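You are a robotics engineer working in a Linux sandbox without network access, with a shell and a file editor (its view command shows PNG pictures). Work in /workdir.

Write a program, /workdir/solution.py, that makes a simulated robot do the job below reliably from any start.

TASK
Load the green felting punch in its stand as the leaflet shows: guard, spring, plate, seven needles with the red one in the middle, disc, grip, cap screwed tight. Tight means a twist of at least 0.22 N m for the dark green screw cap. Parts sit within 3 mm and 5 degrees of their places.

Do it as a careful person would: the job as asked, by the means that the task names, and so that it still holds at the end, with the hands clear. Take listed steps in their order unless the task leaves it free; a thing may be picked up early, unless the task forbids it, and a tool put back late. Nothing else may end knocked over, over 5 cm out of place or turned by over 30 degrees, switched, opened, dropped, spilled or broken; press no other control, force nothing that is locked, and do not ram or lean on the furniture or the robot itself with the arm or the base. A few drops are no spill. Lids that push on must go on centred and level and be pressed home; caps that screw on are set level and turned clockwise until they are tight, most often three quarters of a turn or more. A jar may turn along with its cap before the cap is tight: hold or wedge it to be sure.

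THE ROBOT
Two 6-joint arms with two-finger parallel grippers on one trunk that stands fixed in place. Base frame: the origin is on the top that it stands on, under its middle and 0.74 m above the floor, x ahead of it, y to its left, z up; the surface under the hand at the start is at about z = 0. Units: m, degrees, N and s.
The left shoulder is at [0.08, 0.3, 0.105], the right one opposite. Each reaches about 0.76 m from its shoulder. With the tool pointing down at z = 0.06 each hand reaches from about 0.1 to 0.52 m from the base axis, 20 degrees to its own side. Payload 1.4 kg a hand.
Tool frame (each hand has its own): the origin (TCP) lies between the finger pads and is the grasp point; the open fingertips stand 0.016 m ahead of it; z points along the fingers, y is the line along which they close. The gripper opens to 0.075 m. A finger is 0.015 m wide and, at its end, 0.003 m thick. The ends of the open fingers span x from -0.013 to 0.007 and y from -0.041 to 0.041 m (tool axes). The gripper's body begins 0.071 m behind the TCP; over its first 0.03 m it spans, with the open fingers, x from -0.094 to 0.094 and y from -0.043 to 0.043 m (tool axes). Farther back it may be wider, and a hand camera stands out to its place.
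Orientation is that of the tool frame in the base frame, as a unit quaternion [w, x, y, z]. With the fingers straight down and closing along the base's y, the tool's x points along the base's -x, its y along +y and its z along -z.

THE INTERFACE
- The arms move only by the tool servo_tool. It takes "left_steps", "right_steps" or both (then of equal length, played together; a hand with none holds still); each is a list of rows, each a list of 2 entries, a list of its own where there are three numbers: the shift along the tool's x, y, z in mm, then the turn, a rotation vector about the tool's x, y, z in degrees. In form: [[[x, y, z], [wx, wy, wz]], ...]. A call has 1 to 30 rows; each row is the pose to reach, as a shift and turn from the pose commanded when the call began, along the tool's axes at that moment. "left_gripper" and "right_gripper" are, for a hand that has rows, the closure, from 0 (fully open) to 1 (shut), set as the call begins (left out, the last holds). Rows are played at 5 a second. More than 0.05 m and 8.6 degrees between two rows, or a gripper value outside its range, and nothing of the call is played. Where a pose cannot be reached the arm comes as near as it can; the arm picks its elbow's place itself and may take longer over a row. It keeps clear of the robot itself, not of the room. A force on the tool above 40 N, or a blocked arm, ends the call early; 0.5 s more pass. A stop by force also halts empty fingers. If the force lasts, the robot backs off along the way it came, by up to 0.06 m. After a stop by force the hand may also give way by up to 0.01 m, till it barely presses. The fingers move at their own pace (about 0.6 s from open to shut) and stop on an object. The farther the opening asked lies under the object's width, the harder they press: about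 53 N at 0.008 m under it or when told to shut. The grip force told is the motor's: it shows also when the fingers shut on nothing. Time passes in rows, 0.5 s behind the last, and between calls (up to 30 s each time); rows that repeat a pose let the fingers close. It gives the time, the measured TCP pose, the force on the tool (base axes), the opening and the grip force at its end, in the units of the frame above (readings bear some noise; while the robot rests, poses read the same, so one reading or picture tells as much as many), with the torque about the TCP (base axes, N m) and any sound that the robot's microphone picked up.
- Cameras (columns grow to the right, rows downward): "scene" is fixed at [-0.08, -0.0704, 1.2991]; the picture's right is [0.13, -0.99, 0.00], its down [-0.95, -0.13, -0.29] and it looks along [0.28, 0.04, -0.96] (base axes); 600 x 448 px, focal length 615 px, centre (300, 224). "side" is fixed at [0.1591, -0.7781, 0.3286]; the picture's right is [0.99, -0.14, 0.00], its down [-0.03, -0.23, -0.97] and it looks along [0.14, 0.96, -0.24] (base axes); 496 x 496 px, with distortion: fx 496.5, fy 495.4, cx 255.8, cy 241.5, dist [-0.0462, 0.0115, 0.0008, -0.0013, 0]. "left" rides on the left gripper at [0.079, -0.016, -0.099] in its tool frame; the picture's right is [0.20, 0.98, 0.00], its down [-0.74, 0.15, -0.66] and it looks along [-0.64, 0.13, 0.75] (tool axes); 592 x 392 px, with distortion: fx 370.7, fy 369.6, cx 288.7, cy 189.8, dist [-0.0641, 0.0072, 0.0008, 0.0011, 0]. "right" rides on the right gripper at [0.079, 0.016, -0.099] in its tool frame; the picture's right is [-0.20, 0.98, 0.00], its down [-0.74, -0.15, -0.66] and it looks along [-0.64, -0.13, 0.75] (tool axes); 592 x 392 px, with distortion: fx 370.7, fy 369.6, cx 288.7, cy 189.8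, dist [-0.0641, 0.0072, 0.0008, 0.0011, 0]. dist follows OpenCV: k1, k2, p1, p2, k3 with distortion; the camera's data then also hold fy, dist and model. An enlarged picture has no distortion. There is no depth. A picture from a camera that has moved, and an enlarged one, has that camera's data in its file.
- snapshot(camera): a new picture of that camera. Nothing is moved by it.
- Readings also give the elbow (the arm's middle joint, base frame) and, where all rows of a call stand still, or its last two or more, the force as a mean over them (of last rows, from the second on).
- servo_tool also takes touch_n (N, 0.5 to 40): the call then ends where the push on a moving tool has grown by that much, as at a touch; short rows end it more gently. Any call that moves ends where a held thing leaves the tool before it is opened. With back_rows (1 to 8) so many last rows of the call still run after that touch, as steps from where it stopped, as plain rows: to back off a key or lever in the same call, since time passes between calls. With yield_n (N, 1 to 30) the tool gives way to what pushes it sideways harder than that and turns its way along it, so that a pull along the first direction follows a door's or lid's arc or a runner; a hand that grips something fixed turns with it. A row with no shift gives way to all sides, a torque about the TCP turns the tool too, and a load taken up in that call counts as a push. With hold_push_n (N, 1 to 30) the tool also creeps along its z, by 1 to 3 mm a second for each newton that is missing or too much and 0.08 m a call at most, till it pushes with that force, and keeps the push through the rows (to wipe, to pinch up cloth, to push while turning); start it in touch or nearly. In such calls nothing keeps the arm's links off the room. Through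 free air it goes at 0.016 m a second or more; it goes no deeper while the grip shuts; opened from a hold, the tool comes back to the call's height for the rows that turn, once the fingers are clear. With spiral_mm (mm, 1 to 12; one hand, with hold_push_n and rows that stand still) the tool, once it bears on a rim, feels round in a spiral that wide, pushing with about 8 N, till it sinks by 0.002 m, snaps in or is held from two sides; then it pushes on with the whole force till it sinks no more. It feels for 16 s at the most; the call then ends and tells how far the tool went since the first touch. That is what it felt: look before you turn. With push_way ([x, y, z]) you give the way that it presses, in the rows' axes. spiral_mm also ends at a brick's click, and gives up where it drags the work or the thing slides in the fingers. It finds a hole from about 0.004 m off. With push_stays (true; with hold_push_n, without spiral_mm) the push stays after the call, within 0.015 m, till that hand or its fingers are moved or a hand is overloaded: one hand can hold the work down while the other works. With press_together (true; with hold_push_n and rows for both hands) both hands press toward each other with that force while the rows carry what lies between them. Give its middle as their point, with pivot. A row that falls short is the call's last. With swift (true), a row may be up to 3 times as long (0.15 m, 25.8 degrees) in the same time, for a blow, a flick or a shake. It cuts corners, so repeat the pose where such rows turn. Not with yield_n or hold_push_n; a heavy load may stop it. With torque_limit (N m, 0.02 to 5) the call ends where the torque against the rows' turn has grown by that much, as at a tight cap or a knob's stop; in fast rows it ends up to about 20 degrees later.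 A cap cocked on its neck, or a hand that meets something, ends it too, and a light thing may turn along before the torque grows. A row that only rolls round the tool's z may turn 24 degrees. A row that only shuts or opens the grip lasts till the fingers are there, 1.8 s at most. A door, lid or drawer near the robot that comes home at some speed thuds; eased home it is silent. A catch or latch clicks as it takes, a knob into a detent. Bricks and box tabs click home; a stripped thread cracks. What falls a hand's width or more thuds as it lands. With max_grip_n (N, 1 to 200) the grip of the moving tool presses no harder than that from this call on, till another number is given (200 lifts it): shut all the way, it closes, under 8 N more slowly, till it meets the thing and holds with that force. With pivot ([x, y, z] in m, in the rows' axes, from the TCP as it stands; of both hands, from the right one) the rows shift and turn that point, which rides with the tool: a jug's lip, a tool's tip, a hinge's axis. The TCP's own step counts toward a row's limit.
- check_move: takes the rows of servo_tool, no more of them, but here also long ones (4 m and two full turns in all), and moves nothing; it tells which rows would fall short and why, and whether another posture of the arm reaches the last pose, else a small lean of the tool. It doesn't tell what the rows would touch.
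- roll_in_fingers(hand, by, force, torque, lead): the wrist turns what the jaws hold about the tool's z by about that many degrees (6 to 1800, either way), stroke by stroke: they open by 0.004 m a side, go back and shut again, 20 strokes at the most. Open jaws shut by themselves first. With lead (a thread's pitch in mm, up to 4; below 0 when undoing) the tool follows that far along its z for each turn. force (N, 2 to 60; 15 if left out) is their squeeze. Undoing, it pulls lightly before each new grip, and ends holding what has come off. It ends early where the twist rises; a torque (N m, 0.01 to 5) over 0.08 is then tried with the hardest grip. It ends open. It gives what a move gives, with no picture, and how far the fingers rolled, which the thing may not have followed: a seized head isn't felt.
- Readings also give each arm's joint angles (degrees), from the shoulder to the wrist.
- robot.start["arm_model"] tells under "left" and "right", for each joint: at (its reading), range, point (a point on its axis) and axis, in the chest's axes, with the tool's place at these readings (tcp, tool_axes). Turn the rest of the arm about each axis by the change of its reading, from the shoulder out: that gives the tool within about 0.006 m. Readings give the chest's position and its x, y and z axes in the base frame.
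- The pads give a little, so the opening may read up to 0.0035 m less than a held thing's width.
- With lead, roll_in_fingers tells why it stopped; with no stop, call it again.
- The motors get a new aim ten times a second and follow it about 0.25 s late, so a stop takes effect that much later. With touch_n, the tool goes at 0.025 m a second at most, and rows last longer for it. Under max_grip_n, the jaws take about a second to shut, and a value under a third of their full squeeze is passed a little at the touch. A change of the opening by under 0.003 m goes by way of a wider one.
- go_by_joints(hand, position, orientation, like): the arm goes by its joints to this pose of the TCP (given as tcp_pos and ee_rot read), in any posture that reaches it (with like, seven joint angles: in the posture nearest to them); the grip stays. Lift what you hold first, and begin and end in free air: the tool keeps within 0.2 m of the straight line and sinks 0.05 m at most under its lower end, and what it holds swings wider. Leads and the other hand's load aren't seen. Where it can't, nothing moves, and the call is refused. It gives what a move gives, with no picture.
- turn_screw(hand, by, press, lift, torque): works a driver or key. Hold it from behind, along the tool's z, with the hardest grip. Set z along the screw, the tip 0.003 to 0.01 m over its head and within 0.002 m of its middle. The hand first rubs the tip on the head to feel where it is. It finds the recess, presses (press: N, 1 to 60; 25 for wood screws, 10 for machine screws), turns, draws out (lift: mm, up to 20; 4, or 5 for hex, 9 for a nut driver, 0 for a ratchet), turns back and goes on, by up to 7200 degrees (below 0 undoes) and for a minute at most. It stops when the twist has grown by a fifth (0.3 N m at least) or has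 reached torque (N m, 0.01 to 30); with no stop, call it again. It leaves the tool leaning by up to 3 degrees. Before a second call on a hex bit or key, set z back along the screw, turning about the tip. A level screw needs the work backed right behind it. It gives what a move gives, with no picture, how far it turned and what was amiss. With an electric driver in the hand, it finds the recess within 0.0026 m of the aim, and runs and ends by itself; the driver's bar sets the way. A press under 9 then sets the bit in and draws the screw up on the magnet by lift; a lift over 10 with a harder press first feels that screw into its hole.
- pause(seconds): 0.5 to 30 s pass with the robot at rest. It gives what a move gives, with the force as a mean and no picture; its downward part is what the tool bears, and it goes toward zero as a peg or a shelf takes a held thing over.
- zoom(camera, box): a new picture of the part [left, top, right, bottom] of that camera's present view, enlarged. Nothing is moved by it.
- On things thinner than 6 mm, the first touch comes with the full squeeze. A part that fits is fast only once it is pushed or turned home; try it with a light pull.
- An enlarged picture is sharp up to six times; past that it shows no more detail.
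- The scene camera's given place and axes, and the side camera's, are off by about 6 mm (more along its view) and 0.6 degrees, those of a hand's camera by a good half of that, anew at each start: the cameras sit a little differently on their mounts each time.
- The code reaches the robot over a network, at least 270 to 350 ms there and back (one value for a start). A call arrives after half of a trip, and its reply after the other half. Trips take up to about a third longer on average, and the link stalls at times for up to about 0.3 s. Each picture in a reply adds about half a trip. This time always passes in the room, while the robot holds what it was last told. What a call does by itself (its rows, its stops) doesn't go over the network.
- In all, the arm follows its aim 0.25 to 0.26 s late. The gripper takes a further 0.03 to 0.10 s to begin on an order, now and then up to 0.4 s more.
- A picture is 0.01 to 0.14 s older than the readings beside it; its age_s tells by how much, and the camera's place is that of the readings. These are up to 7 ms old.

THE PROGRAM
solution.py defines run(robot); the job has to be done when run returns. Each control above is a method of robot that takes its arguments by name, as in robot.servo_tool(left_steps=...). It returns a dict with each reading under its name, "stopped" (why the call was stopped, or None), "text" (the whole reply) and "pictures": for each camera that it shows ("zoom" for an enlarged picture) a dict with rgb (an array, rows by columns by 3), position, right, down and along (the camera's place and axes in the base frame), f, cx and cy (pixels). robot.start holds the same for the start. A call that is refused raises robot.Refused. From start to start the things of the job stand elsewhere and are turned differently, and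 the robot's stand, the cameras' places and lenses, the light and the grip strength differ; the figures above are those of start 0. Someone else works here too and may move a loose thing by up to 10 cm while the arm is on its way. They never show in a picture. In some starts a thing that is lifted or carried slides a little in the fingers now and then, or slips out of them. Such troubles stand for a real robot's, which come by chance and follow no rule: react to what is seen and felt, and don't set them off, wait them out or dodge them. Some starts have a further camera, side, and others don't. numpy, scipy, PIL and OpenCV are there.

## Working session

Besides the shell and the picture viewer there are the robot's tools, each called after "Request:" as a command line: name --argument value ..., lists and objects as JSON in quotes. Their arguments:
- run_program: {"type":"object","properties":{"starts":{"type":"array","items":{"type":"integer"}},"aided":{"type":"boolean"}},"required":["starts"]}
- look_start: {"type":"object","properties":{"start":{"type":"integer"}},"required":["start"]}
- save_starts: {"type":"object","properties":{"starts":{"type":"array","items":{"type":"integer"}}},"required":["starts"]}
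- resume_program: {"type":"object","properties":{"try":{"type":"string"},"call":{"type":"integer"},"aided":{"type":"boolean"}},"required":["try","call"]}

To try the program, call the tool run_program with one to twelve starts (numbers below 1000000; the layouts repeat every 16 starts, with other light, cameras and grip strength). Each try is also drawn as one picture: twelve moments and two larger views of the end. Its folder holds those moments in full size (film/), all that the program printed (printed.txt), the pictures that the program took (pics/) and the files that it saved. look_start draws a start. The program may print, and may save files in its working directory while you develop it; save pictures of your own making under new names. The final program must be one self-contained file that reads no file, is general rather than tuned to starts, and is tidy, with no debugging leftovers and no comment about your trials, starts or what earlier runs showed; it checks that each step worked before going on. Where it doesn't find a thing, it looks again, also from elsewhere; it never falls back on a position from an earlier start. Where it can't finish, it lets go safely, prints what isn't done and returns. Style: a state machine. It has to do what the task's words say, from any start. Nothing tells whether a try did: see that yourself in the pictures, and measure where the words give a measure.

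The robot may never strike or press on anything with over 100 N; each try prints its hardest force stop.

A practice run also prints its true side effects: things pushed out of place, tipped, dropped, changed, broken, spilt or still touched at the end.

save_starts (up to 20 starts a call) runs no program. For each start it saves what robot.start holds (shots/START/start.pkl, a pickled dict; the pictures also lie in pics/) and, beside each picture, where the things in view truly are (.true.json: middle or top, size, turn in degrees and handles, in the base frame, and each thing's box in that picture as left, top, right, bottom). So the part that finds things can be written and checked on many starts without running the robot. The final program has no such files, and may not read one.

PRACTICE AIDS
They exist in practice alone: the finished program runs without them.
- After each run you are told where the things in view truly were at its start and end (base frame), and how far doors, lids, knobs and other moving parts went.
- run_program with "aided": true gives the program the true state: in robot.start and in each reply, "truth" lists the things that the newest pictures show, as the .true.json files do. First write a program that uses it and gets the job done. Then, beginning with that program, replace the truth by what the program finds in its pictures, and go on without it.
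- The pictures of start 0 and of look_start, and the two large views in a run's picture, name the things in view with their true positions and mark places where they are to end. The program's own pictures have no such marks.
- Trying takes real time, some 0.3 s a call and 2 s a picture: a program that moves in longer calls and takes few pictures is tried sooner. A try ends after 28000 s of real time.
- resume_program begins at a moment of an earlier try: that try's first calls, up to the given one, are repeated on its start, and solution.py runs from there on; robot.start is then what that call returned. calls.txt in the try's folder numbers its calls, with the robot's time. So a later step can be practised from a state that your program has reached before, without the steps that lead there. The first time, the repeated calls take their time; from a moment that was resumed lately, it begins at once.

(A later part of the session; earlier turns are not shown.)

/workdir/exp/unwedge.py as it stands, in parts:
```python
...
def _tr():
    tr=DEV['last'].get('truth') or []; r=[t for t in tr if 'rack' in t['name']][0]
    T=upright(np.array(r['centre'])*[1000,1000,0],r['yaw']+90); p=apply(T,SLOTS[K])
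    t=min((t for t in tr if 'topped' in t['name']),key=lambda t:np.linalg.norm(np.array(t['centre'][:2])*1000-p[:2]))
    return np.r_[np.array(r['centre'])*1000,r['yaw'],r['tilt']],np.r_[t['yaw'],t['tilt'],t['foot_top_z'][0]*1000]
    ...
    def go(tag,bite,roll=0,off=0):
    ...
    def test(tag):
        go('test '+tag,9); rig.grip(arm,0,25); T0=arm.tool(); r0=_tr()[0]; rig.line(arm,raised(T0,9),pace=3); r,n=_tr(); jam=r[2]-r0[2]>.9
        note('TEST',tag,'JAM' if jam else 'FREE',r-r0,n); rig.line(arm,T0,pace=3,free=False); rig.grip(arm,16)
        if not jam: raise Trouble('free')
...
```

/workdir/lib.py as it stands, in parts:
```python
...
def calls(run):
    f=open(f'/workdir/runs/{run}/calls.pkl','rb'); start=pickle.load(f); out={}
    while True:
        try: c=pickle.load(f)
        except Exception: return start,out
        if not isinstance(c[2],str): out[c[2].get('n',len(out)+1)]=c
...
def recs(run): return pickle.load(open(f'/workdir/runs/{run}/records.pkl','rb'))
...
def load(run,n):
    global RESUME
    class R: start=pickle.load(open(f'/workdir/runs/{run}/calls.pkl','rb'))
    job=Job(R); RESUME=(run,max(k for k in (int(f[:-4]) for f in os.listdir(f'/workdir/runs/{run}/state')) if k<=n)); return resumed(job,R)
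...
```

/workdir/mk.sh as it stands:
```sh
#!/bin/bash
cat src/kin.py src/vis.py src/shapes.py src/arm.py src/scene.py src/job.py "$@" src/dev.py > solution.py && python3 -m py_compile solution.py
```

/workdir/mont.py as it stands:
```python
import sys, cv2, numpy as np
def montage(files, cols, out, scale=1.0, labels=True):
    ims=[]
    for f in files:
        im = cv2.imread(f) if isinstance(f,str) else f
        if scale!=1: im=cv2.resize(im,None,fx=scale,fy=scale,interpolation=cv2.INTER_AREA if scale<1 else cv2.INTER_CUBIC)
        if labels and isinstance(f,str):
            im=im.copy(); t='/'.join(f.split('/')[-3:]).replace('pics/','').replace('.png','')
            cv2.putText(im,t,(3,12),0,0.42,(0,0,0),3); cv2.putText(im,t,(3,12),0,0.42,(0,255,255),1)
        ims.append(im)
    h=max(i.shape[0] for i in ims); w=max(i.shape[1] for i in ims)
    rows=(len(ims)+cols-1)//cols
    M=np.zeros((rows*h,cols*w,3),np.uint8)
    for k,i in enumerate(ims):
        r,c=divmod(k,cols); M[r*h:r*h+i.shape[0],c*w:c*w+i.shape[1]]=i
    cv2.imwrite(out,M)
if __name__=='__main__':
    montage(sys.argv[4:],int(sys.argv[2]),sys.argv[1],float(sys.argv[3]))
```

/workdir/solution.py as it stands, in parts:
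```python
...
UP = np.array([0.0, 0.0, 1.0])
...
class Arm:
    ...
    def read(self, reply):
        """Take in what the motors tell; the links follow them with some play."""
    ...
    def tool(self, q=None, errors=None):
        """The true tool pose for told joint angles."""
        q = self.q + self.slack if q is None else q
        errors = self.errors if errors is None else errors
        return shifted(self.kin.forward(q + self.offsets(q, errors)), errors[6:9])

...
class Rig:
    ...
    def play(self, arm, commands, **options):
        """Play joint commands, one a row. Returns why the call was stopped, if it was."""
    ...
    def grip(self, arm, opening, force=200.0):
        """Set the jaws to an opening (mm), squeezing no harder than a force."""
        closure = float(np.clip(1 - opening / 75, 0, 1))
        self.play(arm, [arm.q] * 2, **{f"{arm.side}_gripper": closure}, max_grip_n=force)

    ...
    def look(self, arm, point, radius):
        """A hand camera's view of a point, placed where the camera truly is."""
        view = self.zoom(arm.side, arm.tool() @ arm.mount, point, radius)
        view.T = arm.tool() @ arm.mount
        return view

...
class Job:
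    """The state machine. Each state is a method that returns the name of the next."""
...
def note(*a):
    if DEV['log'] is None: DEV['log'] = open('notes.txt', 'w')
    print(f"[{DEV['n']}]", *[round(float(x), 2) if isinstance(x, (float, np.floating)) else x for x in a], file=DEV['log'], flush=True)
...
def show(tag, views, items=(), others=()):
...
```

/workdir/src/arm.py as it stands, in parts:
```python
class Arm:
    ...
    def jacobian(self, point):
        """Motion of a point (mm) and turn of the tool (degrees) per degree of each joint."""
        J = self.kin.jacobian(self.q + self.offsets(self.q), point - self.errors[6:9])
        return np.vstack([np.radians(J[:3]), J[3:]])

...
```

```bash
cd /workdir && cat src/scene.py src/dev.py src/head.py; cat exp/unwedge.py exp/r95.py
```

```text
TABLE = np.mgrid[-80:531:10, -420:441:10, 0:1].reshape(3, -1).T


class Plan:
    """What a view shows of a level over the table, as if from straight above: rows along x, a pixel a mm."""

    def __init__(self, view, height, cast):
        level = TABLE + UP * height
        seen = level[view.shows(view.project(level))]
        self.corner, far = seen.min(0), seen.max(0)
        grid = np.moveaxis(np.mgrid[:far[0] - self.corner[0] + 1, :far[1] - self.corner[1] + 1, :1][..., 0], 0, -1)
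        self.rgb = view.sample(view.project(grid + self.corner))
        self.tone = tones(self.rgb) - cast

    def peaks(self, scores, count):
        """The highest local maxima of a map, as (score, point)."""
        cells = np.argwhere(scores == cv2.dilate(scores, np.ones((21, 21))))
        cells = cells[np.argsort(-scores[tuple(cells.T)])[:count]]
        return [(scores[x, y], self.corner + [x, y, 0]) for x, y in cells]

    def ring(self, centre, inner, outer):
        """The tones between two radii round a point."""
        points = join([circle(radius, 0, 60) for radius in np.linspace(inner, outer, 4)])[0] + centre - self.corner
        cells = np.clip(np.round(points[:, :2]).astype(int), 0, np.array(self.tone.shape[:2]) - 1)
        return self.tone[tuple(cells.T)]

    def match(self, image, pattern, reach, yaws):
        """The upright pose at which pattern(x, y) lies best on a map, and how well."""
        grid, found = np.mgrid[-reach:reach + 1, -reach:reach + 1], []
        for yaw in yaws:
            kernel = pattern(*np.tensordot(upright([0, 0, 0], -yaw)[:2, :2], grid, 1)).astype(np.float32)
            scores = cv2.filter2D(image, -1, kernel / kernel[kernel > 0].sum(), borderType=cv2.BORDER_CONSTANT)
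            found += [(score, upright(point * [1, 1, 0], yaw)) for score, point in self.peaks(scores, 1)]
        return max(found, key=lambda item: item[0])[::-1]


def tones(rgb):
    """Lightness, redness and blueness, on a logarithmic scale."""
    return np.log(rgb + 12) @ np.array([[1, 3, 0], [1, -3, -3], [1, 0, 3]], np.float32) / 3


def colour_cast(views):
    """The tint that a camera gives to the grey table."""
    pixels = [view.project(TABLE) for view in views]
    table = np.vstack([tones(view.sample(at))[view.shows(at)] for view, at in zip(views, pixels)])
    return np.median(table, 0) * np.float32([0, 1, 1])


@dataclass(frozen=True)
class Top:
    """How a round part looks from above."""

    height: float
    radii: tuple    # of the edges of its top
    rim: tuple      # the radii between which it is judged
    looks: tuple    # lightness against the table, redness, blueness and speckle of the rim, lightness of the middle
    leeway: tuple

    def candidates(self, view, cast):
        """The places that the part may have in a view, as (score, point)."""
        plan = Plan(view, self.height, cast)
        points, tangents = join([circle(radius, 0) for radius in self.radii])
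        kernel = np.zeros((61, 61, 2), np.float32)
        np.add.at(kernel, tuple(np.round(points[:, :2] + 30).astype(int).T), doubled(tangents[:, :2] * [-1, 1]))
        field = edge_field(plan.rgb, 0.7)
        roundness = sum(cv2.filter2D(field[..., k], -1, kernel[..., k]) for k in range(2)) / len(points)
        for score, centre in plan.peaks(roundness, 12):
            rim, table = plan.ring(centre, *self.rim), np.median(plan.ring(centre, 28, 40)[:, 0])
            speckle = np.abs(rim[3:, 0] - rim[:-3, 0]).mean()
            looks = np.r_[np.median(rim, 0) - [table, 0, 0], speckle, np.median(plan.ring(centre, 3, 9)[:, 0]) - table]
            record("top", score=score, centre=centre, looks=looks)  #dev
            yield score - 0.13 * np.linalg.norm((looks - self.looks) / self.leeway), centre * [1, 1, 0]


TOPS = {
    "barrel": Top(92, (19.8, 17.5), (18.2, 19.2), (0.15, -0.22, -0.18, 0.1, -0.7), (0.25, 0.05, 0.05, 0.06, 0.4)),
    "guard": Top(35, (17, 13.2), (14.3, 15.9), (0.25, -0.01, 0, 0.02, -0.1), (0.08, 0.04, 0.04, 0.025, 0.18)),
    "spring": Top(16, (16.5, 14.9), (14.5, 16.9), (-0.2, 0.01, 0.01, 0.13, -0.25), (0.12, 0.04, 0.04, 0.04, 0.12)),
    "plate": Top(25, (19.6, 17), (13, 18.5), (0.32, 0.04, -0.04, 0.05, 0.44), (0.12, 0.04, 0.04, 0.03, 0.12)),
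    "disc": Top(10, (16.4,), (9, 13), (-0.87, 0.03, 0, 0.02, -0.85), (0.17, 0.05, 0.05, 0.025, 0.17)),
    "grip": Top(20, (24.8, 21.3), (22.4, 23.8), (-0.06, 0.54, -0.64, 0.05, -0.4), (0.25, 0.12, 0.18, 0.08, 0.3)),
    "cap": Top(38, (24.5,), (14, 22), (-0.5, -0.57, -0.3, 0.07, -0.48), (0.25, 0.15, 0.07, 0.06, 0.3))}


def find_round(name, views, allowed):
    """The likeliest allowed place of a round part in the views of one camera, or None."""
    cast = colour_cast(views)
    found = [item for view in views for item in TOPS[name].candidates(view, cast) if allowed(item[1])]
    score, point = max(found, key=lambda item: item[0], default=(0, None))
    note("found", name, score, point, "next", max([s for s, p in found if np.linalg.norm(p - point) > 25], default=0))  #dev
    return upright(point) if score > 0.3 else None


def find_rack(view):
    """The rough pose of the rack: a long strip of wood with bare table round it."""
    plan = Plan(view, 25, colour_cast([view]))
    wood = np.clip((plan.tone[..., 1] - plan.tone[..., 2]) / 0.2 - 1, 0, 1)
    T, score = plan.match(wood, lambda x, y: 1.5 * oblong(x, y, (25, 110)) - 0.5 * oblong(x, y, (45, 135)),
                          145, range(-90, 90, 3))
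    note("found rack", score)  #dev
    return T if score > 0.55 else None


def find_leaflet(view):
    """The pose of the leaflet's lower edge, with x pointing toward its back."""
    plan = Plan(view, 0, colour_cast([view]))
    white = plan.tone[..., 0] - np.abs(plan.tone[..., 1] - plan.tone[..., 2])
    step = np.clip(white - np.roll(white, 7, axis=0), 0, 0.25) / 0.25
    step[:250] = 0
    T, score = plan.match(step, lambda x, y: 1.0 * oblong(x - 3, y, (2, 210)), 215, np.arange(-45, 45, 0.75))
    note("found leaflet", score)  #dev
    return T if score > 0.35 else None


def bare_spots(view):
    """The points of the table round which a view shows nothing coloured."""
    plan = Plan(view, 0, colour_cast([view]))
    coloured = cv2.dilate(np.abs(cv2.blur(plan.tone[..., 1], (9, 9))), np.ones((91, 91))) > 0.1
    return np.argwhere(~coloured[::20, ::20]) * 20 + plan.corner[:2]


def standing(view, T, height):
    """The pose on the table of a thing seen at T, going by the line of sight to a height on it."""
    return upright(view.on_level(view.project(apply(T, UP * height)), height) * [1, 1, 0], bearing(T[:2, 0]))


def find_standing(view, shapes, T, spins):
    """The exact pose of shapes that stand together on the table near T, or None."""
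    group = Group([(shape, np.eye(4)) for shape in shapes])
    T, support = find(view, group, T, shift=30, tilt=0.01, spin=90, span=10, depths=(-24, 0, 24), spins=spins)
    note("standing", T[:3, 3], bearing(T[:2, 0]), support); show("standing", [view], [(group, T)])  #dev
    return standing(view, T, 50) if support > 0.4 else None


import os, pickle, time, json
np.set_printoptions(precision=2, suppress=True, linewidth=190)
DEV = dict(calls=[], records=[], n=0, time=0, truth={}, log=None, dir='dbg')
def note(*a):
    if DEV['log'] is None: DEV['log'] = open('notes.txt', 'w')
    print(f"[{DEV['n']}]", *[round(float(x), 2) if isinstance(x, (float, np.floating)) else x for x in a], file=DEV['log'], flush=True)
def record(kind, **k): DEV['records'].append(dict(k, kind=kind, n=DEV['n']))
def show(tag, views, items=(), others=()):
    os.makedirs(DEV['dir'], exist_ok=True); ims = []
    record('show', tag=tag, views=[v.T for v in views], poses=[T for _, T in items])
    for view in views:
        im = np.ascontiguousarray(view.rgb[:, :, ::-1]).copy()
        for k, (sh, T) in enumerate(items):
            p, t = visible_outline(view, sh, T, [o for o in list(items) + list(others) if o[0] is not sh])
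            for u in view.project(apply(T, p)): cv2.circle(im, tuple(np.round(u * 16).astype(int)), 10, [(255, 0, 255), (0, 255, 255), (255, 128, 0)][k % 3], -1, cv2.LINE_AA, 4)
        ims.append(im[::-1, ::-1] if view.T[2, 1] > 0 else im)
    h = max(i.shape[0] for i in ims)
    cv2.imwrite(f"{DEV['dir']}/{DEV['n']:04d}_{tag.replace(' ', '_')}.jpg", np.hstack([np.pad(i, ((0, h - i.shape[0]), (0, 0), (0, 0))) for i in ims]), [cv2.IMWRITE_JPEG_QUALITY, 92])
NAMES = dict(barrel='green punch barrel', rack='beech needle rack', leaflet='punch leaflet', guard='clear guard tube', spring='guard spring', plate='white needle plate', disc='black pressure disc', grip='orange grip ring', cap='dark green screw cap')
def true_place(part, job):
    for t in DEV.get('last', {}).get('truth', []):
        if t['name'] == NAMES['barrel']: DEV['off'] = job.places['barrel'][:3, 3] - np.array(t['centre']) * [1000, 1000, 0]
    tr = DEV.get('last', {}).get('truth', []); c = (job.goal(0) if job.part else job.places['barrel'])[:3, 3] - DEV.get('off', 0)
    ts = [t for t in tr if t['name'] == NAMES.get(part.name) or (part.shape is NEEDLE and 'needle' in t['name'] and t['name'] not in NAMES.values() and np.linalg.norm(np.array(t['centre'][:2]) * 1000 - c[:2]) < 5)]
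    return ' '.join(f"TRUE {np.round(np.array(t['centre'][:2]) * 1000 - c[:2])} t{t.get('tilt')} z{t.get('foot_top_z')}" for t in ts)
RESUME, STOP = None, None
def _plain(o): return {k: v for k, v in o.__dict__.items() if k not in ('rig', 'arm', 'kin', 'robot', 'arms')}
def checkpoint(job):
    note('STATE', job.state, job.part.name if job.part else '', 't', DEV['time'])
    os.makedirs('state', exist_ok=True)
    pickle.dump(dict(job=_plain(job), arm=job.arm and job.arm.side, arms=[_plain(a) for a in job.rig.arms], n=DEV['n']), open(f"state/{DEV['n']}.pkl", 'wb'))
    return STOP and STOP(job)
def resumed(job, robot):
    if RESUME:
        d = pickle.load(open(f'/workdir/runs/{RESUME[0]}/state/{RESUME[1]}.pkl', 'rb')); job.__dict__.update(d['job']); DEV['n'] = d['n']
        for a, x in zip(job.rig.arms, d['arms']):
            a.__dict__.update(x)
            if a.side == d['arm']: job.arm = a
    return job
class Recorder:
    def __init__(s, robot):
        s.r, s.start, s.Refused = robot, robot.start, robot.Refused
        if RESUME: s.start = pickle.load(open(f'/workdir/runs/{RESUME[0]}/calls.pkl', 'rb'))
        s.file = open('calls.pkl', 'wb'); pickle.dump(s.start, s.file)
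    def __getattr__(s, name):
        def call(**k):
            try: r = getattr(s.r, name)(**k)
            except s.Refused as e:
                pickle.dump((name, k, str(e)), s.file); note('REFUSED', name, e); raise
            DEV['n'] += 1; DEV['time'] = r.get('time', DEV['time']); DEV['last'] = r
            for l in r.get('text', '').split('\n'):
                if 'sound' in l or 'heard' in l: note('SOUND', l)
            keep = dict(r, pictures={c: dict(p, rgb=cv2.imencode('.png', p['rgb'])[1]) for c, p in r.get('pictures', {}).items()})
            keep['n'] = DEV['n']; pickle.dump((name, k, keep), s.file); s.file.flush()
            return r
        return call
_run = run
def run(robot):
    t = time.time()
    try: _run(Recorder(robot))
    finally:
        pickle.dump(DEV['records'], open('records.pkl', 'wb')); note('real', time.time() - t, 'cpu', time.process_time())
"""Load the felting punch in its stand and screw its cap tight.

The scene camera finds the parts. One hand fits each of them while both hand cameras measure it against the barrel,
as the arms' own readings are too rough for that. Job is the state machine; lengths are in mm, angles in degrees,
and poses are 4 x 4 matrices in the base frame.
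"""


RESUME=('027_start95',396); K=4
def _tr():
    tr=DEV['last'].get('truth') or []; r=[t for t in tr if 'rack' in t['name']][0]
    T=upright(np.array(r['centre'])*[1000,1000,0],r['yaw']+90); p=apply(T,SLOTS[K])
    t=min((t for t in tr if 'topped' in t['name']),key=lambda t:np.linalg.norm(np.array(t['centre'][:2])*1000-p[:2]))
    return np.r_[np.array(r['centre'])*1000,r['yaw'],r['tilt']],np.r_[t['yaw'],t['tilt'],t['foot_top_z'][0]*1000]
def _draw(self):
    part, rack, rig = self.part, self.places["rack"], self.rig
    slot=SLOTS[K]; hole=np.r_[slot[:2],46]
    way = self.approach(part, apply(rack,slot+UP*79), NEEDLE_LIFT, self.blocks("rack"), bearing(rack[:2, 0])); arm = self.arm
    del self.needles[K]
    def go(tag,bite,roll=0,off=0):
        rack=self.places['rack']; way=(round(bearing(rack[:2,0]))-10,25); rig.grip(arm,16)
        rig.line(arm,raised(arm.tool(),max(0,115-arm.tool()[2,3])+.1)); rig.line(arm,grasp_pose(apply(rack,slot+UP*79),-20,*way))
        view, rack = self.standing_rack(arm, hole, 55)
        T,_=find_needle([view], rack @ upright(slot), 40, 75, span=4, swing=5); show('h '+tag,[rig.look(arm,apply(rack,hole),10)])
        note('BEFORE',tag,apply(inv(rack)@T,UP*38)-hole,np.degrees((inv(rack)@T)[1,2]),*_tr())
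        top=apply(T,UP*45)+UP*34; f=np.r_[np.cos(np.radians(way[0])),np.sin(np.radians(way[0])),0]; l=np.cross(UP,f)
        G=moved(grasp_pose(top,bite,*way),np.r_[l*off,f*np.radians(roll)],top-UP*bite/2)
        rig.line(arm,raised(G,bite+5),pace=6); rig.line(arm,G,pace=4,free=False); rig.trim(arm,G,FINGERTIP[0],.8,(1.5,1.5,9),tries=4); return G,f,l,top
    def test(tag):
        go('test '+tag,9); rig.grip(arm,0,25); T0=arm.tool(); r0=_tr()[0]; rig.line(arm,raised(T0,9),pace=3); r,n=_tr(); jam=r[2]-r0[2]>.9
        note('TEST',tag,'JAM' if jam else 'FREE',r-r0,n); rig.line(arm,T0,pace=3,free=False); rig.grip(arm,16)
        if not jam: raise Trouble('free')
    for bite,roll,off in PLAN:
        tag=f'{bite} {roll} {off}'; go(tag,bite,roll,off); rig.grip(arm,0,200); note('shut',*_tr(),arm.opening,arm.force); test(tag)
Job.draw=_draw; Job.recover=lambda s:None
PLAN=[(28,0,-3),(28,0,-5),(20,4,0),(20,-4,0),(28,-4,-4),(28,4,-4),(20,7,0),(20,-7,0)]

RESUME=('027_start95',396)
def STOP(job): return job.state in('check','survey')
_line=Rig.line
def _l(self,arm,goal,pace=12.,**o):
    if pace==3 and (goal-arm.tool())[2,3]>60:
        T0=arm.tool()
        for h in (4,8,12,16,22,30,40):
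            _line(self,arm,raised(T0,h),pace,**o); oth=self.other(arm)
            note(' pull',h,(arm.tool()-T0)[:3,3],arm.force,oth.force,[(t['centre'],t['tilt']) for t in DEV['last'].get('truth',[]) if 'rack' in t['name']])
        show('pull',[self.look(arm,T0[:3,3],70),self.look(oth,oth.tool()[:3,3],70)])
    return _line(self,arm,goal,pace,**o)
Rig.line=_l
```

View /workdir/v/m.jpg

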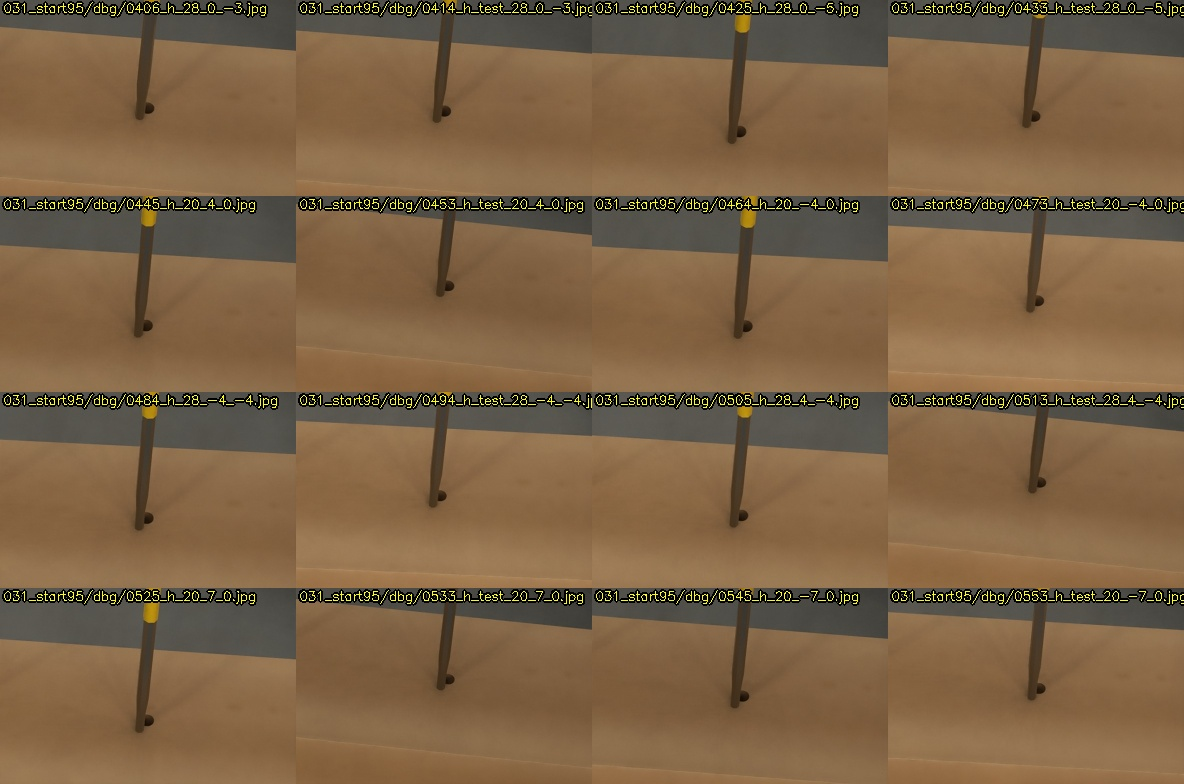

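```bash
cd /workdir && cat src/shapes.py; cat runs/031_start95/notes.txt | grep -v trim | cut -c1-220 | grep -E 'BEFORE|TEST|shut'; cat an_jam.py
```

```text
def hexagon(across_flats, height):
    corners = circle(across_flats / np.sqrt(3), height, 6)[0]
    return [line(corners[i - 1], corners[i], 10) for i in range(6)]


def coil(turns):
    heights = np.interp(turns, [0, 1, 5, 6], [0.6, 1.8, 22.2, 23.4])
    return np.c_[15.7 * np.cos(2 * np.pi * turns), 15.7 * np.sin(2 * np.pi * turns), heights]


HOLES = np.vstack([[0, 0, 20.0], circle(9.0, 20.0, 6)[0]])
TURNS = np.linspace(0, 6, 200)

BARREL = Turned(
    [(15, 48), (23, 48), (23, 60), (20.5, 60), (20.5, 89), (19.4, 92), (18.3, 92), (17.5, 91), (17.5, 51), (15, 51)],
    [circle(19.4, 92), circle(18.3, 92), circle(17.5, 91), *(circle(20.3, z, 48) for z in (89, 86, 83)),
     *hexagon(46, 60)],
    [((20.5, 60), (20.5, 80), 14)])
GUARD = Turned(
    [(13.2, 0), (14, 0), (15, 1.4), (15, 32), (17, 32), (17, 35), (13.2, 35)],
    [circle(17, 35), circle(13.2, 35), circle(17, 32), circle(13.2, 32), circle(15, 1.4)],
    [((15, 2), (15, 32), 22)])
SPRING = Wire(coil(TURNS), unit(coil(TURNS + 0.001) - coil(TURNS - 0.001)), 0.55)
PLATE = Turned(
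    [(0, 0), (15.6, 0), (17.1, 1.5), (17.1, 12), (19.6, 12), (19.6, 25), (17.5, 25), (16.8, 24), (16.8, 20), (0, 20)],
    [circle(19.6, 25), circle(17.5, 25), circle(19.6, 12), circle(17.1, 1.5), *(circle(2.6, 20, 16, h) for h in HOLES)],
    [((19.6, 12), (19.6, 25), 10), ((17.1, 2), (17.1, 12), 8)])
DISC = Turned(
    [(0, 0), (15.4, 0), (16.4, 1), (16.4, 13), (15.4, 14), (0, 14)],
    [circle(15.4, 14), circle(16.4, 13), circle(16.4, 1)],
    [((16.4, 1), (16.4, 13), 10)])
GRIP = Turned(
    [(20.9, 1), (21.9, 0), (24.4, 0), (25.2, 1), (25.2, 19), (24.4, 20), (21.9, 20), (20.9, 19)],
    [circle(24.4, 20), circle(21.9, 20), circle(20.9, 19), circle(25.2, 1), circle(20.9, 1)],
    [((25.2, 1), (25.2, 19), 12)])
RIBS = [line(*apply(upright([0, 0, 0], turn + aside), [(radius, 0, 3), (radius, 0, 35.5)]), 5)
        for turn in np.arange(16) * 22.5 for radius, aside in ((24.5, -2.25), (25.2, 0), (24.5, 2.25))]
CAP = Domed(24.5, 43.7, 6.7, [circle(24.3, 0, 120), *RIBS], [((24.5, 2), (24.5, 36), 12)])
PLAIN_CAP = Domed(24.5, 43.7, 6.7, [circle(24.3, 0, 120)], [((24.5, 2), (24.5, 36), 12)])
STAND = Box((35.4, 43.8), 48, 56, bore=20)
STAND_FOOT = Box((39.6, 61.8), 0, 8)
RACK = Box((14.1, 108.1), 6, 46)
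RACK_FOOT = Box((24.2, 111.9), 0, 6)
SLOTS = np.array([(0.0, y, 8.0) for y in range(-90, 91, 30)])
EMPTY_SLOT = Turned([(0, 30), (1, 30), (1, 37), (0, 37)], [circle(1.05, 38, 24)], [((1, 30), (1, 37), 1)])
HEAD = circle(0.8, 78, 8)[0]
PAINT = 59.0


def needle_radius(height):
    return np.interp(height, [36.6, 44.7, PAINT - 0.1, PAINT], [0.55, 0.9, 0.9, 1.02])


NEEDLE = Wire(*line((0, 0, 0), (0, 0, 79), 40), needle_radius(np.linspace(1, 78, 40)))


def trace_needle(view, T, heights, span, swing):
    """The plane through the camera that holds the needle seen near T, and how clearly it shows.

    Its stretch between the heights is sought span mm aside at the upper end, turned by up to swing degrees.
    """
    step = 0.1
    axis = apply(T, np.outer(heights, UP))
    side = unit(np.cross(T[:3, 2], axis[-1] - view.eye))
    slopes = np.outer(np.tan(np.radians(np.arange(-swing, swing + 0.1, 0.2))), heights[-1] - heights)
    half = int((span + slopes.max() + 2) / step)
    pixels = view.project(axis[:, None] + side * step * np.arange(-half, half + 1)[:, None])
    strip = view.sample(pixels)
    slope = np.sqrt((np.gradient(strip, step, axis=1) ** 2).mean(2)) * view.shows(pixels)
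    edge = slope / (slope + 25)
    ridge = np.array([np.sqrt(np.roll(row, k) * np.roll(row, -k))
                      for row, k in zip(edge, np.round(needle_radius(heights) / step).astype(int))])
    trials = slopes[:, None] + np.arange(-span, span + step / 2, step)[:, None]
    cells = np.arange(len(heights)), half + np.round(trials / step).astype(int)
    painted = np.clip(warmth(strip), 0, 0.6) * (heights > PAINT)[:, None]
    best = np.unravel_index((ridge + painted)[cells].sum(2).argmax(), trials.shape[:2])
    ends = (axis + side * trials[best][:, None])[[0, -1]] - view.eye
    return unit(np.cross(*ends)), float(ridge[cells][best].mean())


def needle_colours(view, T, heights):
    """The colours along the side of a needle that faces the camera."""
    near = unit(apply(inv(T), view.eye) * [1, 1, 0])
    return view.sample(view.project(apply(T, np.outer(heights, UP) + near)))


def find_needle(views, T, low, high, span=5.0, swing=12.0):
    """The pose of a needle near T whose stretch from low to high is in sight, and its support in each view."""
    planes, support = zip(*(trace_needle(view, T, np.arange(low, high), span, swing) for view in views))
    planes, ends = np.array(planes), apply(T, [[0, 0, 0], [0, 0, high]])
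    for end in ends:
        aside = [plane @ (view.eye - end) for plane, view in zip(planes, views)]
        end += T[:3, :2] @ np.linalg.lstsq(planes @ T[:3, :2], aside, rcond=0.1)[0]
    T = pose(rot(np.cross(T[:3, 2], unit(ends[1] - ends[0]))) @ T[:3, :3], ends[0])
    heights = np.arange(PAINT - 22, high + 2, 0.25)
    paint = np.mean([np.clip(warmth(needle_colours(view, T, heights)), 0, 0.6) for view in views], 0)
    rise = np.correlate(paint, np.r_[-np.ones(12), 0, np.ones(12)] / 12, "valid")
    if rise.max() < 0.08:
        return T, [0.0] * len(views)
    return T @ upright(UP * (heights[12 + rise.argmax()] - PAINT)), list(support)
[406] BEFORE 28 0 -3 [ 0.04  1.13 -0.5 ] -0.2 [360.  92.  23. -71.   0.] [-24.   3.   8.]
[409] shut [360.  91.  23. -71.   0.] [2. 3. 8.] 0.6 [ 0.4  1.  -0.6]
[414] BEFORE test 28 0 -3 [ 0.04  0.8  -0.5 ] -0.0 [360.  91.  23. -71.   0.] [0. 3. 8.]
[418] TEST 28 0 -3 JAM [-4.  5.  3.  2.  2.] [ 8.  4. 12.]
[425] BEFORE 28 0 -5 [ 0.06  1.2  -0.5 ] -0.0 [356.  93.  23. -69.   0.] [6. 3. 8.]
[428] shut [357.  89.  23. -69.   0.] [6. 3. 8.] 0.6 [-1.2  0.5  0.1]
[433] BEFORE test 28 0 -5 [ 0.11  1.32 -0.75] -0.2 [357.  89.  23. -69.   0.] [4. 3. 8.]
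[438] TEST 28 0 -5 JAM [-4.  4.  3.  1.  1.] [ 8.  4. 12.]
[445] BEFORE 20 4 0 [ 0.04  1.4  -0.5 ] 0.0 [354.  91.  23. -68.   0.] [6. 3. 8.]
[448] shut [359.  88.  25. -71.   2.] [ 3.  2. 11.] 1.1 [-0.1  0.9  1. ]
[453] BEFORE test 20 4 0 [ 0.02  0.53 -0.5 ] -0.2 [358.  88.  23. -71.   0.] [2. 3. 8.]
[457] TEST 20 4 0 JAM [-4.  5.  3.  1.  1.] [10.  4. 11.]
[464] BEFORE 20 -4 0 [ 0.01  0.3  -0.25] 0.0 [354.  92.  23. -69.   0.] [9. 3. 8.]
[468] shut [357.  94.  25. -67.   1.] [12.  3. 10.] 1.1 [ 2.  -1.1  2.7]
[473] BEFORE test 20 -4 0 [ 0.07  1.   -0.75] 0.0 [357.  94.  23. -67.   0.] [10.  3.  8.]
[477] TEST 20 -4 0 JAM [-5.  4.  3.  2.  2.] [11.  4. 12.]
[484] BEFORE 28 -4 -4 [ 0.07  1.4  -0.75] 0.0 [353.  96.  23. -65.   0.] [9. 3. 8.]
[489] shut [357.  96.  26. -63.   2.] [12.  3. 11.] 0.6 [ 0.1 -0.3  3.6]
[494] BEFORE test 28 -4 -4 [ 0.13  1.59 -0.75] -0.0 [357.  96.  23. -63.   0.] [11.  3.  8.]
[498] TEST 28 -4 -4 JAM [-5.  5.  4.  1.  2.] [13.  4. 13.]
[505] BEFORE 28 4 -4 [ 0.05  1.5  -0.75] -0.0 [355.  97.  23. -62.   0.] [11.  3.  8.]
[508] shut [361.  90.  25. -65.   2.] [ 9.  2. 11.] 0.6 [0.2 0.7 2.4]
[513] BEFORE test 28 4 -4 [ 0.04  0.53 -0.75] -0.2 [361.  90.  23. -65.   0.] [7. 3. 8.]
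[518] TEST 28 4 -4 JAM [-5.  5.  4.  2.  2.] [15.  4. 13.]
[525] BEFORE 20 7 0 [ 0.04  1.1  -0.75] -0.0 [359.  92.  23. -63.   0.] [12.  3.  8.]
[528] shut [365.  89.  28. -66.   3.] [ 6.  3. 15.] 1.1 [-1.4  2.2  2.1]
[533] BEFORE test 20 7 0 [ 0.02  0.53 -0.75] -0.2 [365.  89.  23. -66.   0.] [5. 3. 8.]
[538] TEST 20 7 0 JAM [-4.  4.  4.  1.  2.] [14.  3. 13.]
[545] BEFORE 20 -7 0 [ 0.01  0.6  -0.75] -0.0 [364.  92.  23. -66.   0.] [12.  3.  8.]
[548] shut [368.  96.  29. -64.   3.] [20.  4. 12.] 1.1 [-0.4  0.1  3.8]
[553] BEFORE test 20 -7 0 [ 0.03  0.53 -0.75] -0.2 [367.  95.  23. -64.   0.] [17.  3.  8.]
[558] TEST 20 -7 0 JAM [-5.  5.  4.  0.  2.] [15.  4. 13.]
from lib import *
import re
R=[]
for d in sorted(glob.glob('runs/0*')):
    run=d[5:]
    if run[:3] not in ('008','009','010','011','012','013','014','015','017','018','019','024','025','027') or not os.path.exists(d+'/calls.pkl'): continue
    try: s,C=calls(run)
    except Exception: continue
    ns=sorted(C); last=None; seen=[]
    for n in ns:
        name,k,r=C[n]
        if name=='zoom' and r.get('truth') and any('rack' in t['name'] for t in r['truth']): last=r['truth']
        for side in ('left','right'):
            if name=='servo_tool' and k.get(side+'_gripper')==1 and r[side+'_gripper_width']<.005 and last and .05<r[side+'_tcp_pos'][2]<.11:
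                w,x,y,z=r[side+'_ee_rot']; A=Rotation.from_quat([x,y,z,w]).as_matrix(); h=bearing(A[:2,1])-90
                r0=[t for t in last if 'rack' in t['name']][0]
                nx=[t for m in ns if n<m<n+40 and C[m][0]=='zoom' for t in C[m][2].get('truth',[]) if 'rack' in t['name']]
                if not nx: continue
                dz=np.array(nx[0]['centre'])*1000-np.array(r0['centre'])*1000
                R.append((run,n,wrap(h-r0['yaw']-90,180),dz,wrap(nx[0]['yaw']-r0['yaw']),nx[0].get('tilt',0),r[side+'_gripper_width']*1000))
pickle.dump(R,open('JAM.pkl','wb'))
for r in R:
    if np.linalg.norm(r[3])>3.1 or abs(r[4])>2 or r[5]>1: print(*[np.round(x,1) if not isinstance(x,str) else x for x in r])
o=np.array([r[2] for r in R]); print(len(o),np.histogram(abs(o),range(0,91,10))[0])
```

```bash
cd /workdir && cat lib.py | head -70; sed -n 60,156p src/kin.py
```

```text
import pickle,sys,glob,os,json,time
exec(compile(''.join(open(f'/workdir/src/{n}.py').read() for n in ('kin','vis','shapes','arm','scene','job','dev') if os.path.exists(f'/workdir/src/{n}.py')),'/workdir/solution.py','exec'))
from mont import montage
DEV['dir']='/workdir/v/dbg'; DEV['log']=sys.stdout
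def calls(run):
    f=open(f'/workdir/runs/{run}/calls.pkl','rb'); start=pickle.load(f); out={}
    while True:
        try: c=pickle.load(f)
        except Exception: return start,out
        if not isinstance(c[2],str): out[c[2].get('n',len(out)+1)]=c
def pic(c):
    p=list(c[2]['pictures'].values())[0]; return dict(p,rgb=cv2.imdecode(p['rgb'],1))
def recs(run): return pickle.load(open(f'/workdir/runs/{run}/records.pkl','rb'))
def overlay(view,items,scale=1,others=()):
    im=cv2.resize(view.rgb[:,:,::-1],None,fx=scale,fy=scale,interpolation=cv2.INTER_CUBIC)
    for k,(sh,T) in enumerate(items):
        p,t=visible_outline(view,sh,T,others)
        for u in (view.project(apply(T,p))+.5)*scale-.5: cv2.circle(im,tuple(np.round(u*16).astype(int)),12,(255,0,255),-1,cv2.LINE_AA,4)
    return np.ascontiguousarray(im[::-1,::-1]) if view.T[2,1]>0 else im
import inspect
def tune(make,samples,keys=None,its=10,tilt=3,spin=.01,shift=5,reach0=4):
    d={k:p.default for k,p in inspect.signature(make).parameters.items()}; ks=keys or list(d)
    for it in range(its):
        sh=make(**d); shs=[make(**{**d,k:d[k]+.001}) for k in ks]; A=np.eye(len(ks))*2.; b=np.zeros(len(ks)); sup=[]
        reach=reach0 if it<3 else 2 if it<6 else 1
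        for x in samples:
            v,T,oth=x
            if shift>.01: T,_=fit([v],sh,T,oth,spin=spin,tilt=tilt,shift=shift,reaches=(reach/5,)); x[1]=T
            eye=apply(inv(T),v.eye); p,t=visible_outline(v,sh,T,oth)
            if len(p)<5: continue
            uv,nn=in_picture(v,T,p,t); o,c=nearest_edges(v,uv,nn,reach); w=c/(1+(o/(.7*reach))**2)**2; sup.append(np.mean(c*(abs(o)<1)))
            Jp=edge_jacobian(v,apply(T,p),nn,apply(T,[0,0,sh.high])); Jd=[]
            for s2 in shs:
                p2=s2.outline(eye)[0]; p2=p2[cdist(p,p2).argmin(1)]; Jd.append(np.clip(((v.project(apply(T,p2))-uv)*nn).sum(1)/.001,-30,30))
            Jd=np.array(Jd).T; P=np.diag(1/np.r_[[shift]*3,np.radians([tilt]*3)]**2)
            Hpp=Jp.T@(Jp*w[:,None])+P; Hpd=Jp.T@(Jd*w[:,None]); gp=Jp.T@(w*o)
            A+=Jd.T@(Jd*w[:,None])-Hpd.T@np.linalg.solve(Hpp,Hpd); b+=Jd.T@(w*o)-Hpd.T@np.linalg.solve(Hpp,gp)
        for k,s in zip(ks,np.linalg.solve(A,b)): d[k]+=s
    print({k:round(float(x),2) for k,x in d.items()},len(samples),np.round(np.percentile(sup,[10,50,90]),2)); return make(**d)
def plot(series,size=(330,300),title='',lim=None,lines=False):
    im=np.full((size[1],size[0],3),255,np.uint8); al=np.vstack([s for s in series if len(s)] or [np.zeros((1,2))])
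    lo,hi=(al.min(0),al.max(0)) if lim is None else np.array(lim,float); sp=np.maximum(hi-lo,1e-3); lo=lo-.08*sp; sp=sp*1.14
    f=lambda p:(int((p[0]-lo[0])/sp[0]*size[0]),int(size[1]-(p[1]-lo[1])/sp[1]*size[1]))
    for ax in (0,1):
        st=min([m*10.**e for m in (1,2,5) for e in range(-3,4)],key=lambda s:abs(np.log(sp[ax]/s/7)))
        for v in np.arange(np.ceil(lo[ax]/st),(lo[ax]+sp[ax])/st)*st:
            a,b=lo.copy(),lo+sp; a[ax]=b[ax]=v; cv2.line(im,f(a),f(b),(150,)*3 if abs(v)<1e-9 else (225,)*3); cv2.putText(im,f'{v:g}',(f(a)[0]+1,f(a)[1]-2),0,.33,(0,0,0))
    C=[(200,60,0),(0,0,220),(0,150,0),(200,0,200),(0,160,220),(0,0,0)]
    for k,s in enumerate(series):
        for p in s: cv2.circle(im,f(p),2,C[k%6],-1)
        if lines and len(s): cv2.polylines(im,[np.array([f(p) for p in s])],False,C[k%6])
    cv2.putText(im,title,(40,14),0,.45,(0,0,0)); cv2.rectangle(im,(0,0),(size[0]-1,size[1]-1),(0,0,0)); return im
def shown(run,n,C=None,R=None,tag=''):
    C=C or calls(run)[1]; R=R or recs(run); r=[r for r in R if r['kind']=='show' and r['n']==n and tag in r['tag']][0]; vs=[]
    for k,T in enumerate(r['views']):
        v=View(pic(C[n-len(r['views'])+1+k])); v.T=T; vs.append(v)
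    return vs,r['poses']
def vws(x):
    vs=[View(p) for p in x['pics']]
    for v,T in zip(vs,x['T']): v.T=T
    return vs
def tru(x,name): return next((t for t in x['truth'] or [] if t['name']==NAMES[name]),{})
def load(run,n):
    global RESUME
    class R: start=pickle.load(open(f'/workdir/runs/{run}/calls.pkl','rb'))
    job=Job(R); RESUME=(run,max(k for k in (int(f[:-4]) for f in os.listdir(f'/workdir/runs/{run}/state')) if k<=n)); return resumed(job,R)
def true_xy(s):
    tr={t['name']:t for k in (s%16,s%16+16) for f in glob.glob(f'/workdir/shots/{k}/pics/*.true.json') for t in json.load(open(f))['things']}
    p={k:np.array(tr[v]['centre'][:2])*1000 for k,v in NAMES.items() if v in tr}; p.setdefault('barrel',np.array([265,19.] if s%16==1 else [215,-30.])); return p
    return (angle + period / 2) % period - period / 2


def tilt_of(T):
    return np.degrees(np.arccos(np.clip(T[2, 2], -1, 1)))


def levelled(T):
    """The axes of a pose after the shortest turn that stands it upright."""
    return Rotation.align_vectors([UP], [T[:3, 2]])[0].as_matrix() @ T[:3, :3]


def apart(A, B):
    """Distance (mm) and angle (degrees) between two poses."""
    return np.linalg.norm(A[:3, 3] - B[:3, 3]), np.degrees(np.linalg.norm(rotvec(A[:3, :3].T @ B[:3, :3])))


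def camera_pose(picture):
    axes = np.array([picture["right"], picture["down"], picture["along"]]).T
    return pose(Rotation.from_matrix(axes).as_matrix(), np.array(picture["position"]) * 1000)


class Kinematics:
    """Forward and inverse kinematics of one arm (mm, degrees), built from the arm model."""

    JOINTS = [0, 1, 3, 4, 5, 6]
    STRAIGHT = np.array([0.0, 0.0, 90.0, 0.0, 90.0, 0.0])
    STRETCHED = 32.0

    def __init__(self, model, chest):
        self.range = np.array(model["range"])[self.JOINTS]
        self.range[2, 0] = self.STRETCHED
        self.zero = np.array(model["at"])[self.JOINTS]
        self.points = (np.array(model["point"])[self.JOINTS] + chest) * 1000
        self.axes = unit(np.array(model["axis"])[self.JOINTS])
        axes = Rotation.from_matrix(np.array(model["tool_axes"]).T).as_matrix()
        self.tool = pose(axes, (np.array(model["tcp"]) + chest) * 1000)
        links = self.links(self.STRAIGHT)
        self.points = np.array([apply(T, p) for T, p in zip(links, self.points)])
        self.axes = np.round([T[:3, :3] @ a for T, a in zip(links, self.axes)])
        self.tool = links[-1] @ self.tool
        self.tool[:3, :3] = np.round(self.tool[:3, :3])
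        self.zero = self.STRAIGHT
        self.base = self.points[0, :2].copy()
        self.points[:, 1] = self.tool[1, 3] = self.base[1]
        self.points[2, 0] = self.points[1, 0]
        self.points[5, 2] = self.points[4, 2] = self.points[3, 2]

    def links(self, q):
        T, out = np.eye(4), []
        turns = rot(self.axes * np.radians(np.asarray(q) - self.zero)[:, None])
        for R, p in zip(turns, self.points):
            T = T @ pose(R, p - R @ p)
            out.append(T)
        return out

    def forward(self, q):
        return self.links(q)[-1] @ self.tool

    def jacobian(self, q, point=None):
        """Motion of a point (mm) and turn of the tool (radians) per radian of each joint."""
        links = self.links(q)
        point = (links[-1] @ self.tool)[:3, 3] if point is None else point
        axes = np.array([T[:3, :3] @ a for T, a in zip(links, self.axes)])
        points = np.array([apply(T, p) for T, p in zip(links, self.points)])
        return np.vstack([np.cross(axes, point - points).T, axes.T])

    def inverse(self, T):
        """Joint angles for a tool pose; beyond the arm's length they lie outside the range."""
        shoulder, elbow, wrist, palm = self.points[1:5]
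        whole = T @ inv(self.tool)
        centre = apply(whole, palm)
        swing = np.arctan2(centre[1] - self.base[1], centre[0] - self.base[0])
        R = rot(UP * -swing) @ whole[:3, :3]
        pitch = np.arctan2(-R[2, 0], R[0, 0])
        yaw = np.arcsin(np.clip(R[1, 0], -1, 1))
        roll = np.arctan2(-R[1, 2], R[1, 1])
        last = palm[0] - wrist[0]
        out = np.linalg.norm(centre[:2] - self.base) - (shoulder[0] - self.base[0]) - last * np.cos(pitch)
        rise = centre[2] - shoulder[2] + last * np.sin(pitch)
        upper, fore = np.linalg.norm(elbow - shoulder), np.linalg.norm(wrist - elbow)
        cosine = np.clip((out**2 + rise**2 - upper**2 - fore**2) / (2 * upper * fore), -1, 1)
        bend = np.arccos(cosine)
        lean = np.arctan2(out, rise) - np.arctan2(fore * np.sin(bend), upper + fore * cosine)
        fold = bend - np.arctan2(wrist[0] - elbow[0], wrist[2] - elbow[2])
        angles = np.degrees([swing, lean, fold, pitch - lean - fold, yaw, roll])
        return self.zero + angles * self.axes.sum(axis=1)

    def margin(self, q):
        """Degrees left to the nearest joint stop."""
        return float(np.minimum(q - self.range[:, 0], self.range[:, 1] - q).min())


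@functools.cache
def hand_axes(heading, lean):
    """Tool axes with level jaws: the fingers lean from straight down toward a compass heading."""
    return rot(UP * np.radians(heading)) @ rot([0, np.pi - np.radians(lean), 0])
```

```bash
cd /workdir && cat > an_k.py <<'E'
from lib import *
for run in ('027_start95','027_start102','027_start88'):
    s,C=calls(run); R=[r for r in recs(run) if r['kind']=='follow']; job=load(run,400)
    X=[];Y=[]
    for r in R:
        a=[a for a in job.rig.arms if a.side==r['side']][0]; rep=C[r['n']][2]
        if r['side']+'_wrist_force' not in rep: continue
        J=a.kin.jacobian(r['q']); J[:3]/=1000
        tau=-J.T@np.r_[rep[r['side']+'_wrist_force'],rep[r['side']+'_moment']]
        X.append(r['command']-r['q']); Y.append(tau)
    X=np.radians(X);Y=np.array(Y)
    print(run,len(X),[ (round(np.polyfit(X[:,j],Y[:,j],1)[0],1), round(np.corrcoef(X[:,j],Y[:,j])[0,1],2)) for j in range(6)])
E
python3 an_k.py; python3 - <<'E'
import pickle,numpy as np
R=pickle.load(open('/workdir/JAM.pkl','rb'))
d=np.array([np.linalg.norm(r[3][:2]) for r in R]); print(len(R),np.histogram(d,[0,.5,1.5,2.5,3.5,5,100])[0])
for r in R:
    if r[3][2]>1: print(*[np.round(x,1) if not isinstance(x,str) else x for x in r])
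print(np.histogram([r[6] for r in R],np.arange(0,2.2,.1)+.05))
E
```

```text
027_start95 142 [(np.float64(35.6), np.float64(0.65)), (np.float64(-9.9), np.float64(-0.19)), (np.float64(97.7), np.float64(0.87)), (np.float64(-52.8), np.float64(-0.56)), (np.float64(-3.2), np.float64(-0.15)), (np.float64(8.9), np.float64(0.69))]
027_start102 262 [(np.float64(33.9), np.float64(0.66)), (np.float64(-14.0), np.float64(-0.27)), (np.float64(92.4), np.float64(0.88)), (np.float64(-45.9), np.float64(-0.54)), (np.float64(0.1), np.float64(0.01)), (np.float64(9.1), np.float64(0.77))]
027_start88 242 [(np.float64(32.6), np.float64(0.59)), (np.float64(-15.9), np.float64(-0.3)), (np.float64(99.5), np.float64(0.83)), (np.float64(-64.7), np.float64(-0.59)), (np.float64(-1.7), np.float64(-0.07)), (np.float64(8.7), np.float64(0.82))]
446 [344  91   0   0   2   8]
014_start34 459 -30.1 [ -22. -184.   68.] 58.0 41 1.1
017_start44 351 -21.3 [-7.  4. 16.] 2.0 2 1.0
017_start50 218 30.7 [-21. -13.  14.] 10.0 3 1.2
018_start38 175 -5.9 [-4.  7.  8.] 2.0 4 0.9
027_start102 251 -24.9 [-3.  2. 13.] -3.0 1 0.9
027_start102 286 10.7 [-1.  0. 11.] -4.0 1 0.7
027_start102 370 8.2 [-4.  0. 12.] -5.0 3 0.9
027_start95 345 -38.0 [-6.  7.  7.] 2.0 3 0.8
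027_start95 406 -8.6 [-5.  7.  9.] 6.0 3 0.8
027_start95 438 -40.1 [-4.  7.  7.] 0.0 3 0.8
027_start95 469 -8.7 [-5.  9.  8.] 4.0 3 0.6
027_start95 501 55.6 [-4.  5. 11.] 4.0 3 3.9
(array([  0,   0,   0,   0,   0,  18,  80, 129, 111,  63,  33,   6,   2,
         0,   1,   0,   0,   1,   0,   0,   1]), array([0.05, 0.15, 0.25, 0.35, 0.45, 0.55, 0.65, 0.75, 0.85, 0.95, 1.05,
       1.15, 1.25, 1.35, 1.45, 1.55, 1.65, 1.75, 1.85, 1.95, 2.05, 2.15]))
```

```bash
cd /workdir && python3 - <<'E'
s=open('exp/unwedge.py').read()
a=s.index("    for bite,roll,off in PLAN"); 
s=s[:a]+'''    KP=np.array([80,80,80,10,10,10.])
    for down,side,ang in PLAN:
        tag=f'{down} {side} {ang}'; G,f,l,top=go(tag,12); rig.grip(arm,0,200); note('shut',*_tr(),arm.opening,arm.force)
        q0=arm.q.copy(); J=arm.kin.jacobian(q0,top-UP*6-arm.errors[6:9])[:3]/1000; T0=arm.tool()
        d=self.places['rack'][:3,:3]@np.r_[np.cos(np.radians(ang)),np.sin(np.radians(ang)),0]
        def cmd(F): return q0+np.degrees(J.T@F/KP)
        Fs=[0*UP,-UP*down/2,-UP*down+d*side,-UP*down/2+d*side/2,-UP*down+d*side,0*UP]
        for A,B in zip(Fs,Fs[1:]):
            rig.play(arm,[cmd(F) for F in np.linspace(A,B,5)[1:]]); show('p '+tag,[rig.look(arm,top-UP*40,30)]); note('  F',B,arm.force,(arm.tool()-T0)[:3,3],arm.q-q0,*_tr())
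        rig.grip(arm,16); test(tag)
Job.draw=_draw; Job.recover=lambda s:None
PLAN=[(6,2,-35),(10,3,-35),(15,4.5,-35),(15,5,-80),(15,4,0)]
'''
open('exp/unwedge2.py','w').write(s)
E
./mk.sh && cat exp/unwedge2.py >> solution.py; python3 - <<'E'
import pickle,numpy as np
R=pickle.load(open('/workdir/JAM.pkl','rb'))
o=np.array([r[2] for r in R]); print(len(o),np.histogram(abs(o),range(0,91,10))[0])
E
```

```text
446 [ 44  67 105 223   6   1   0   0   0]
```

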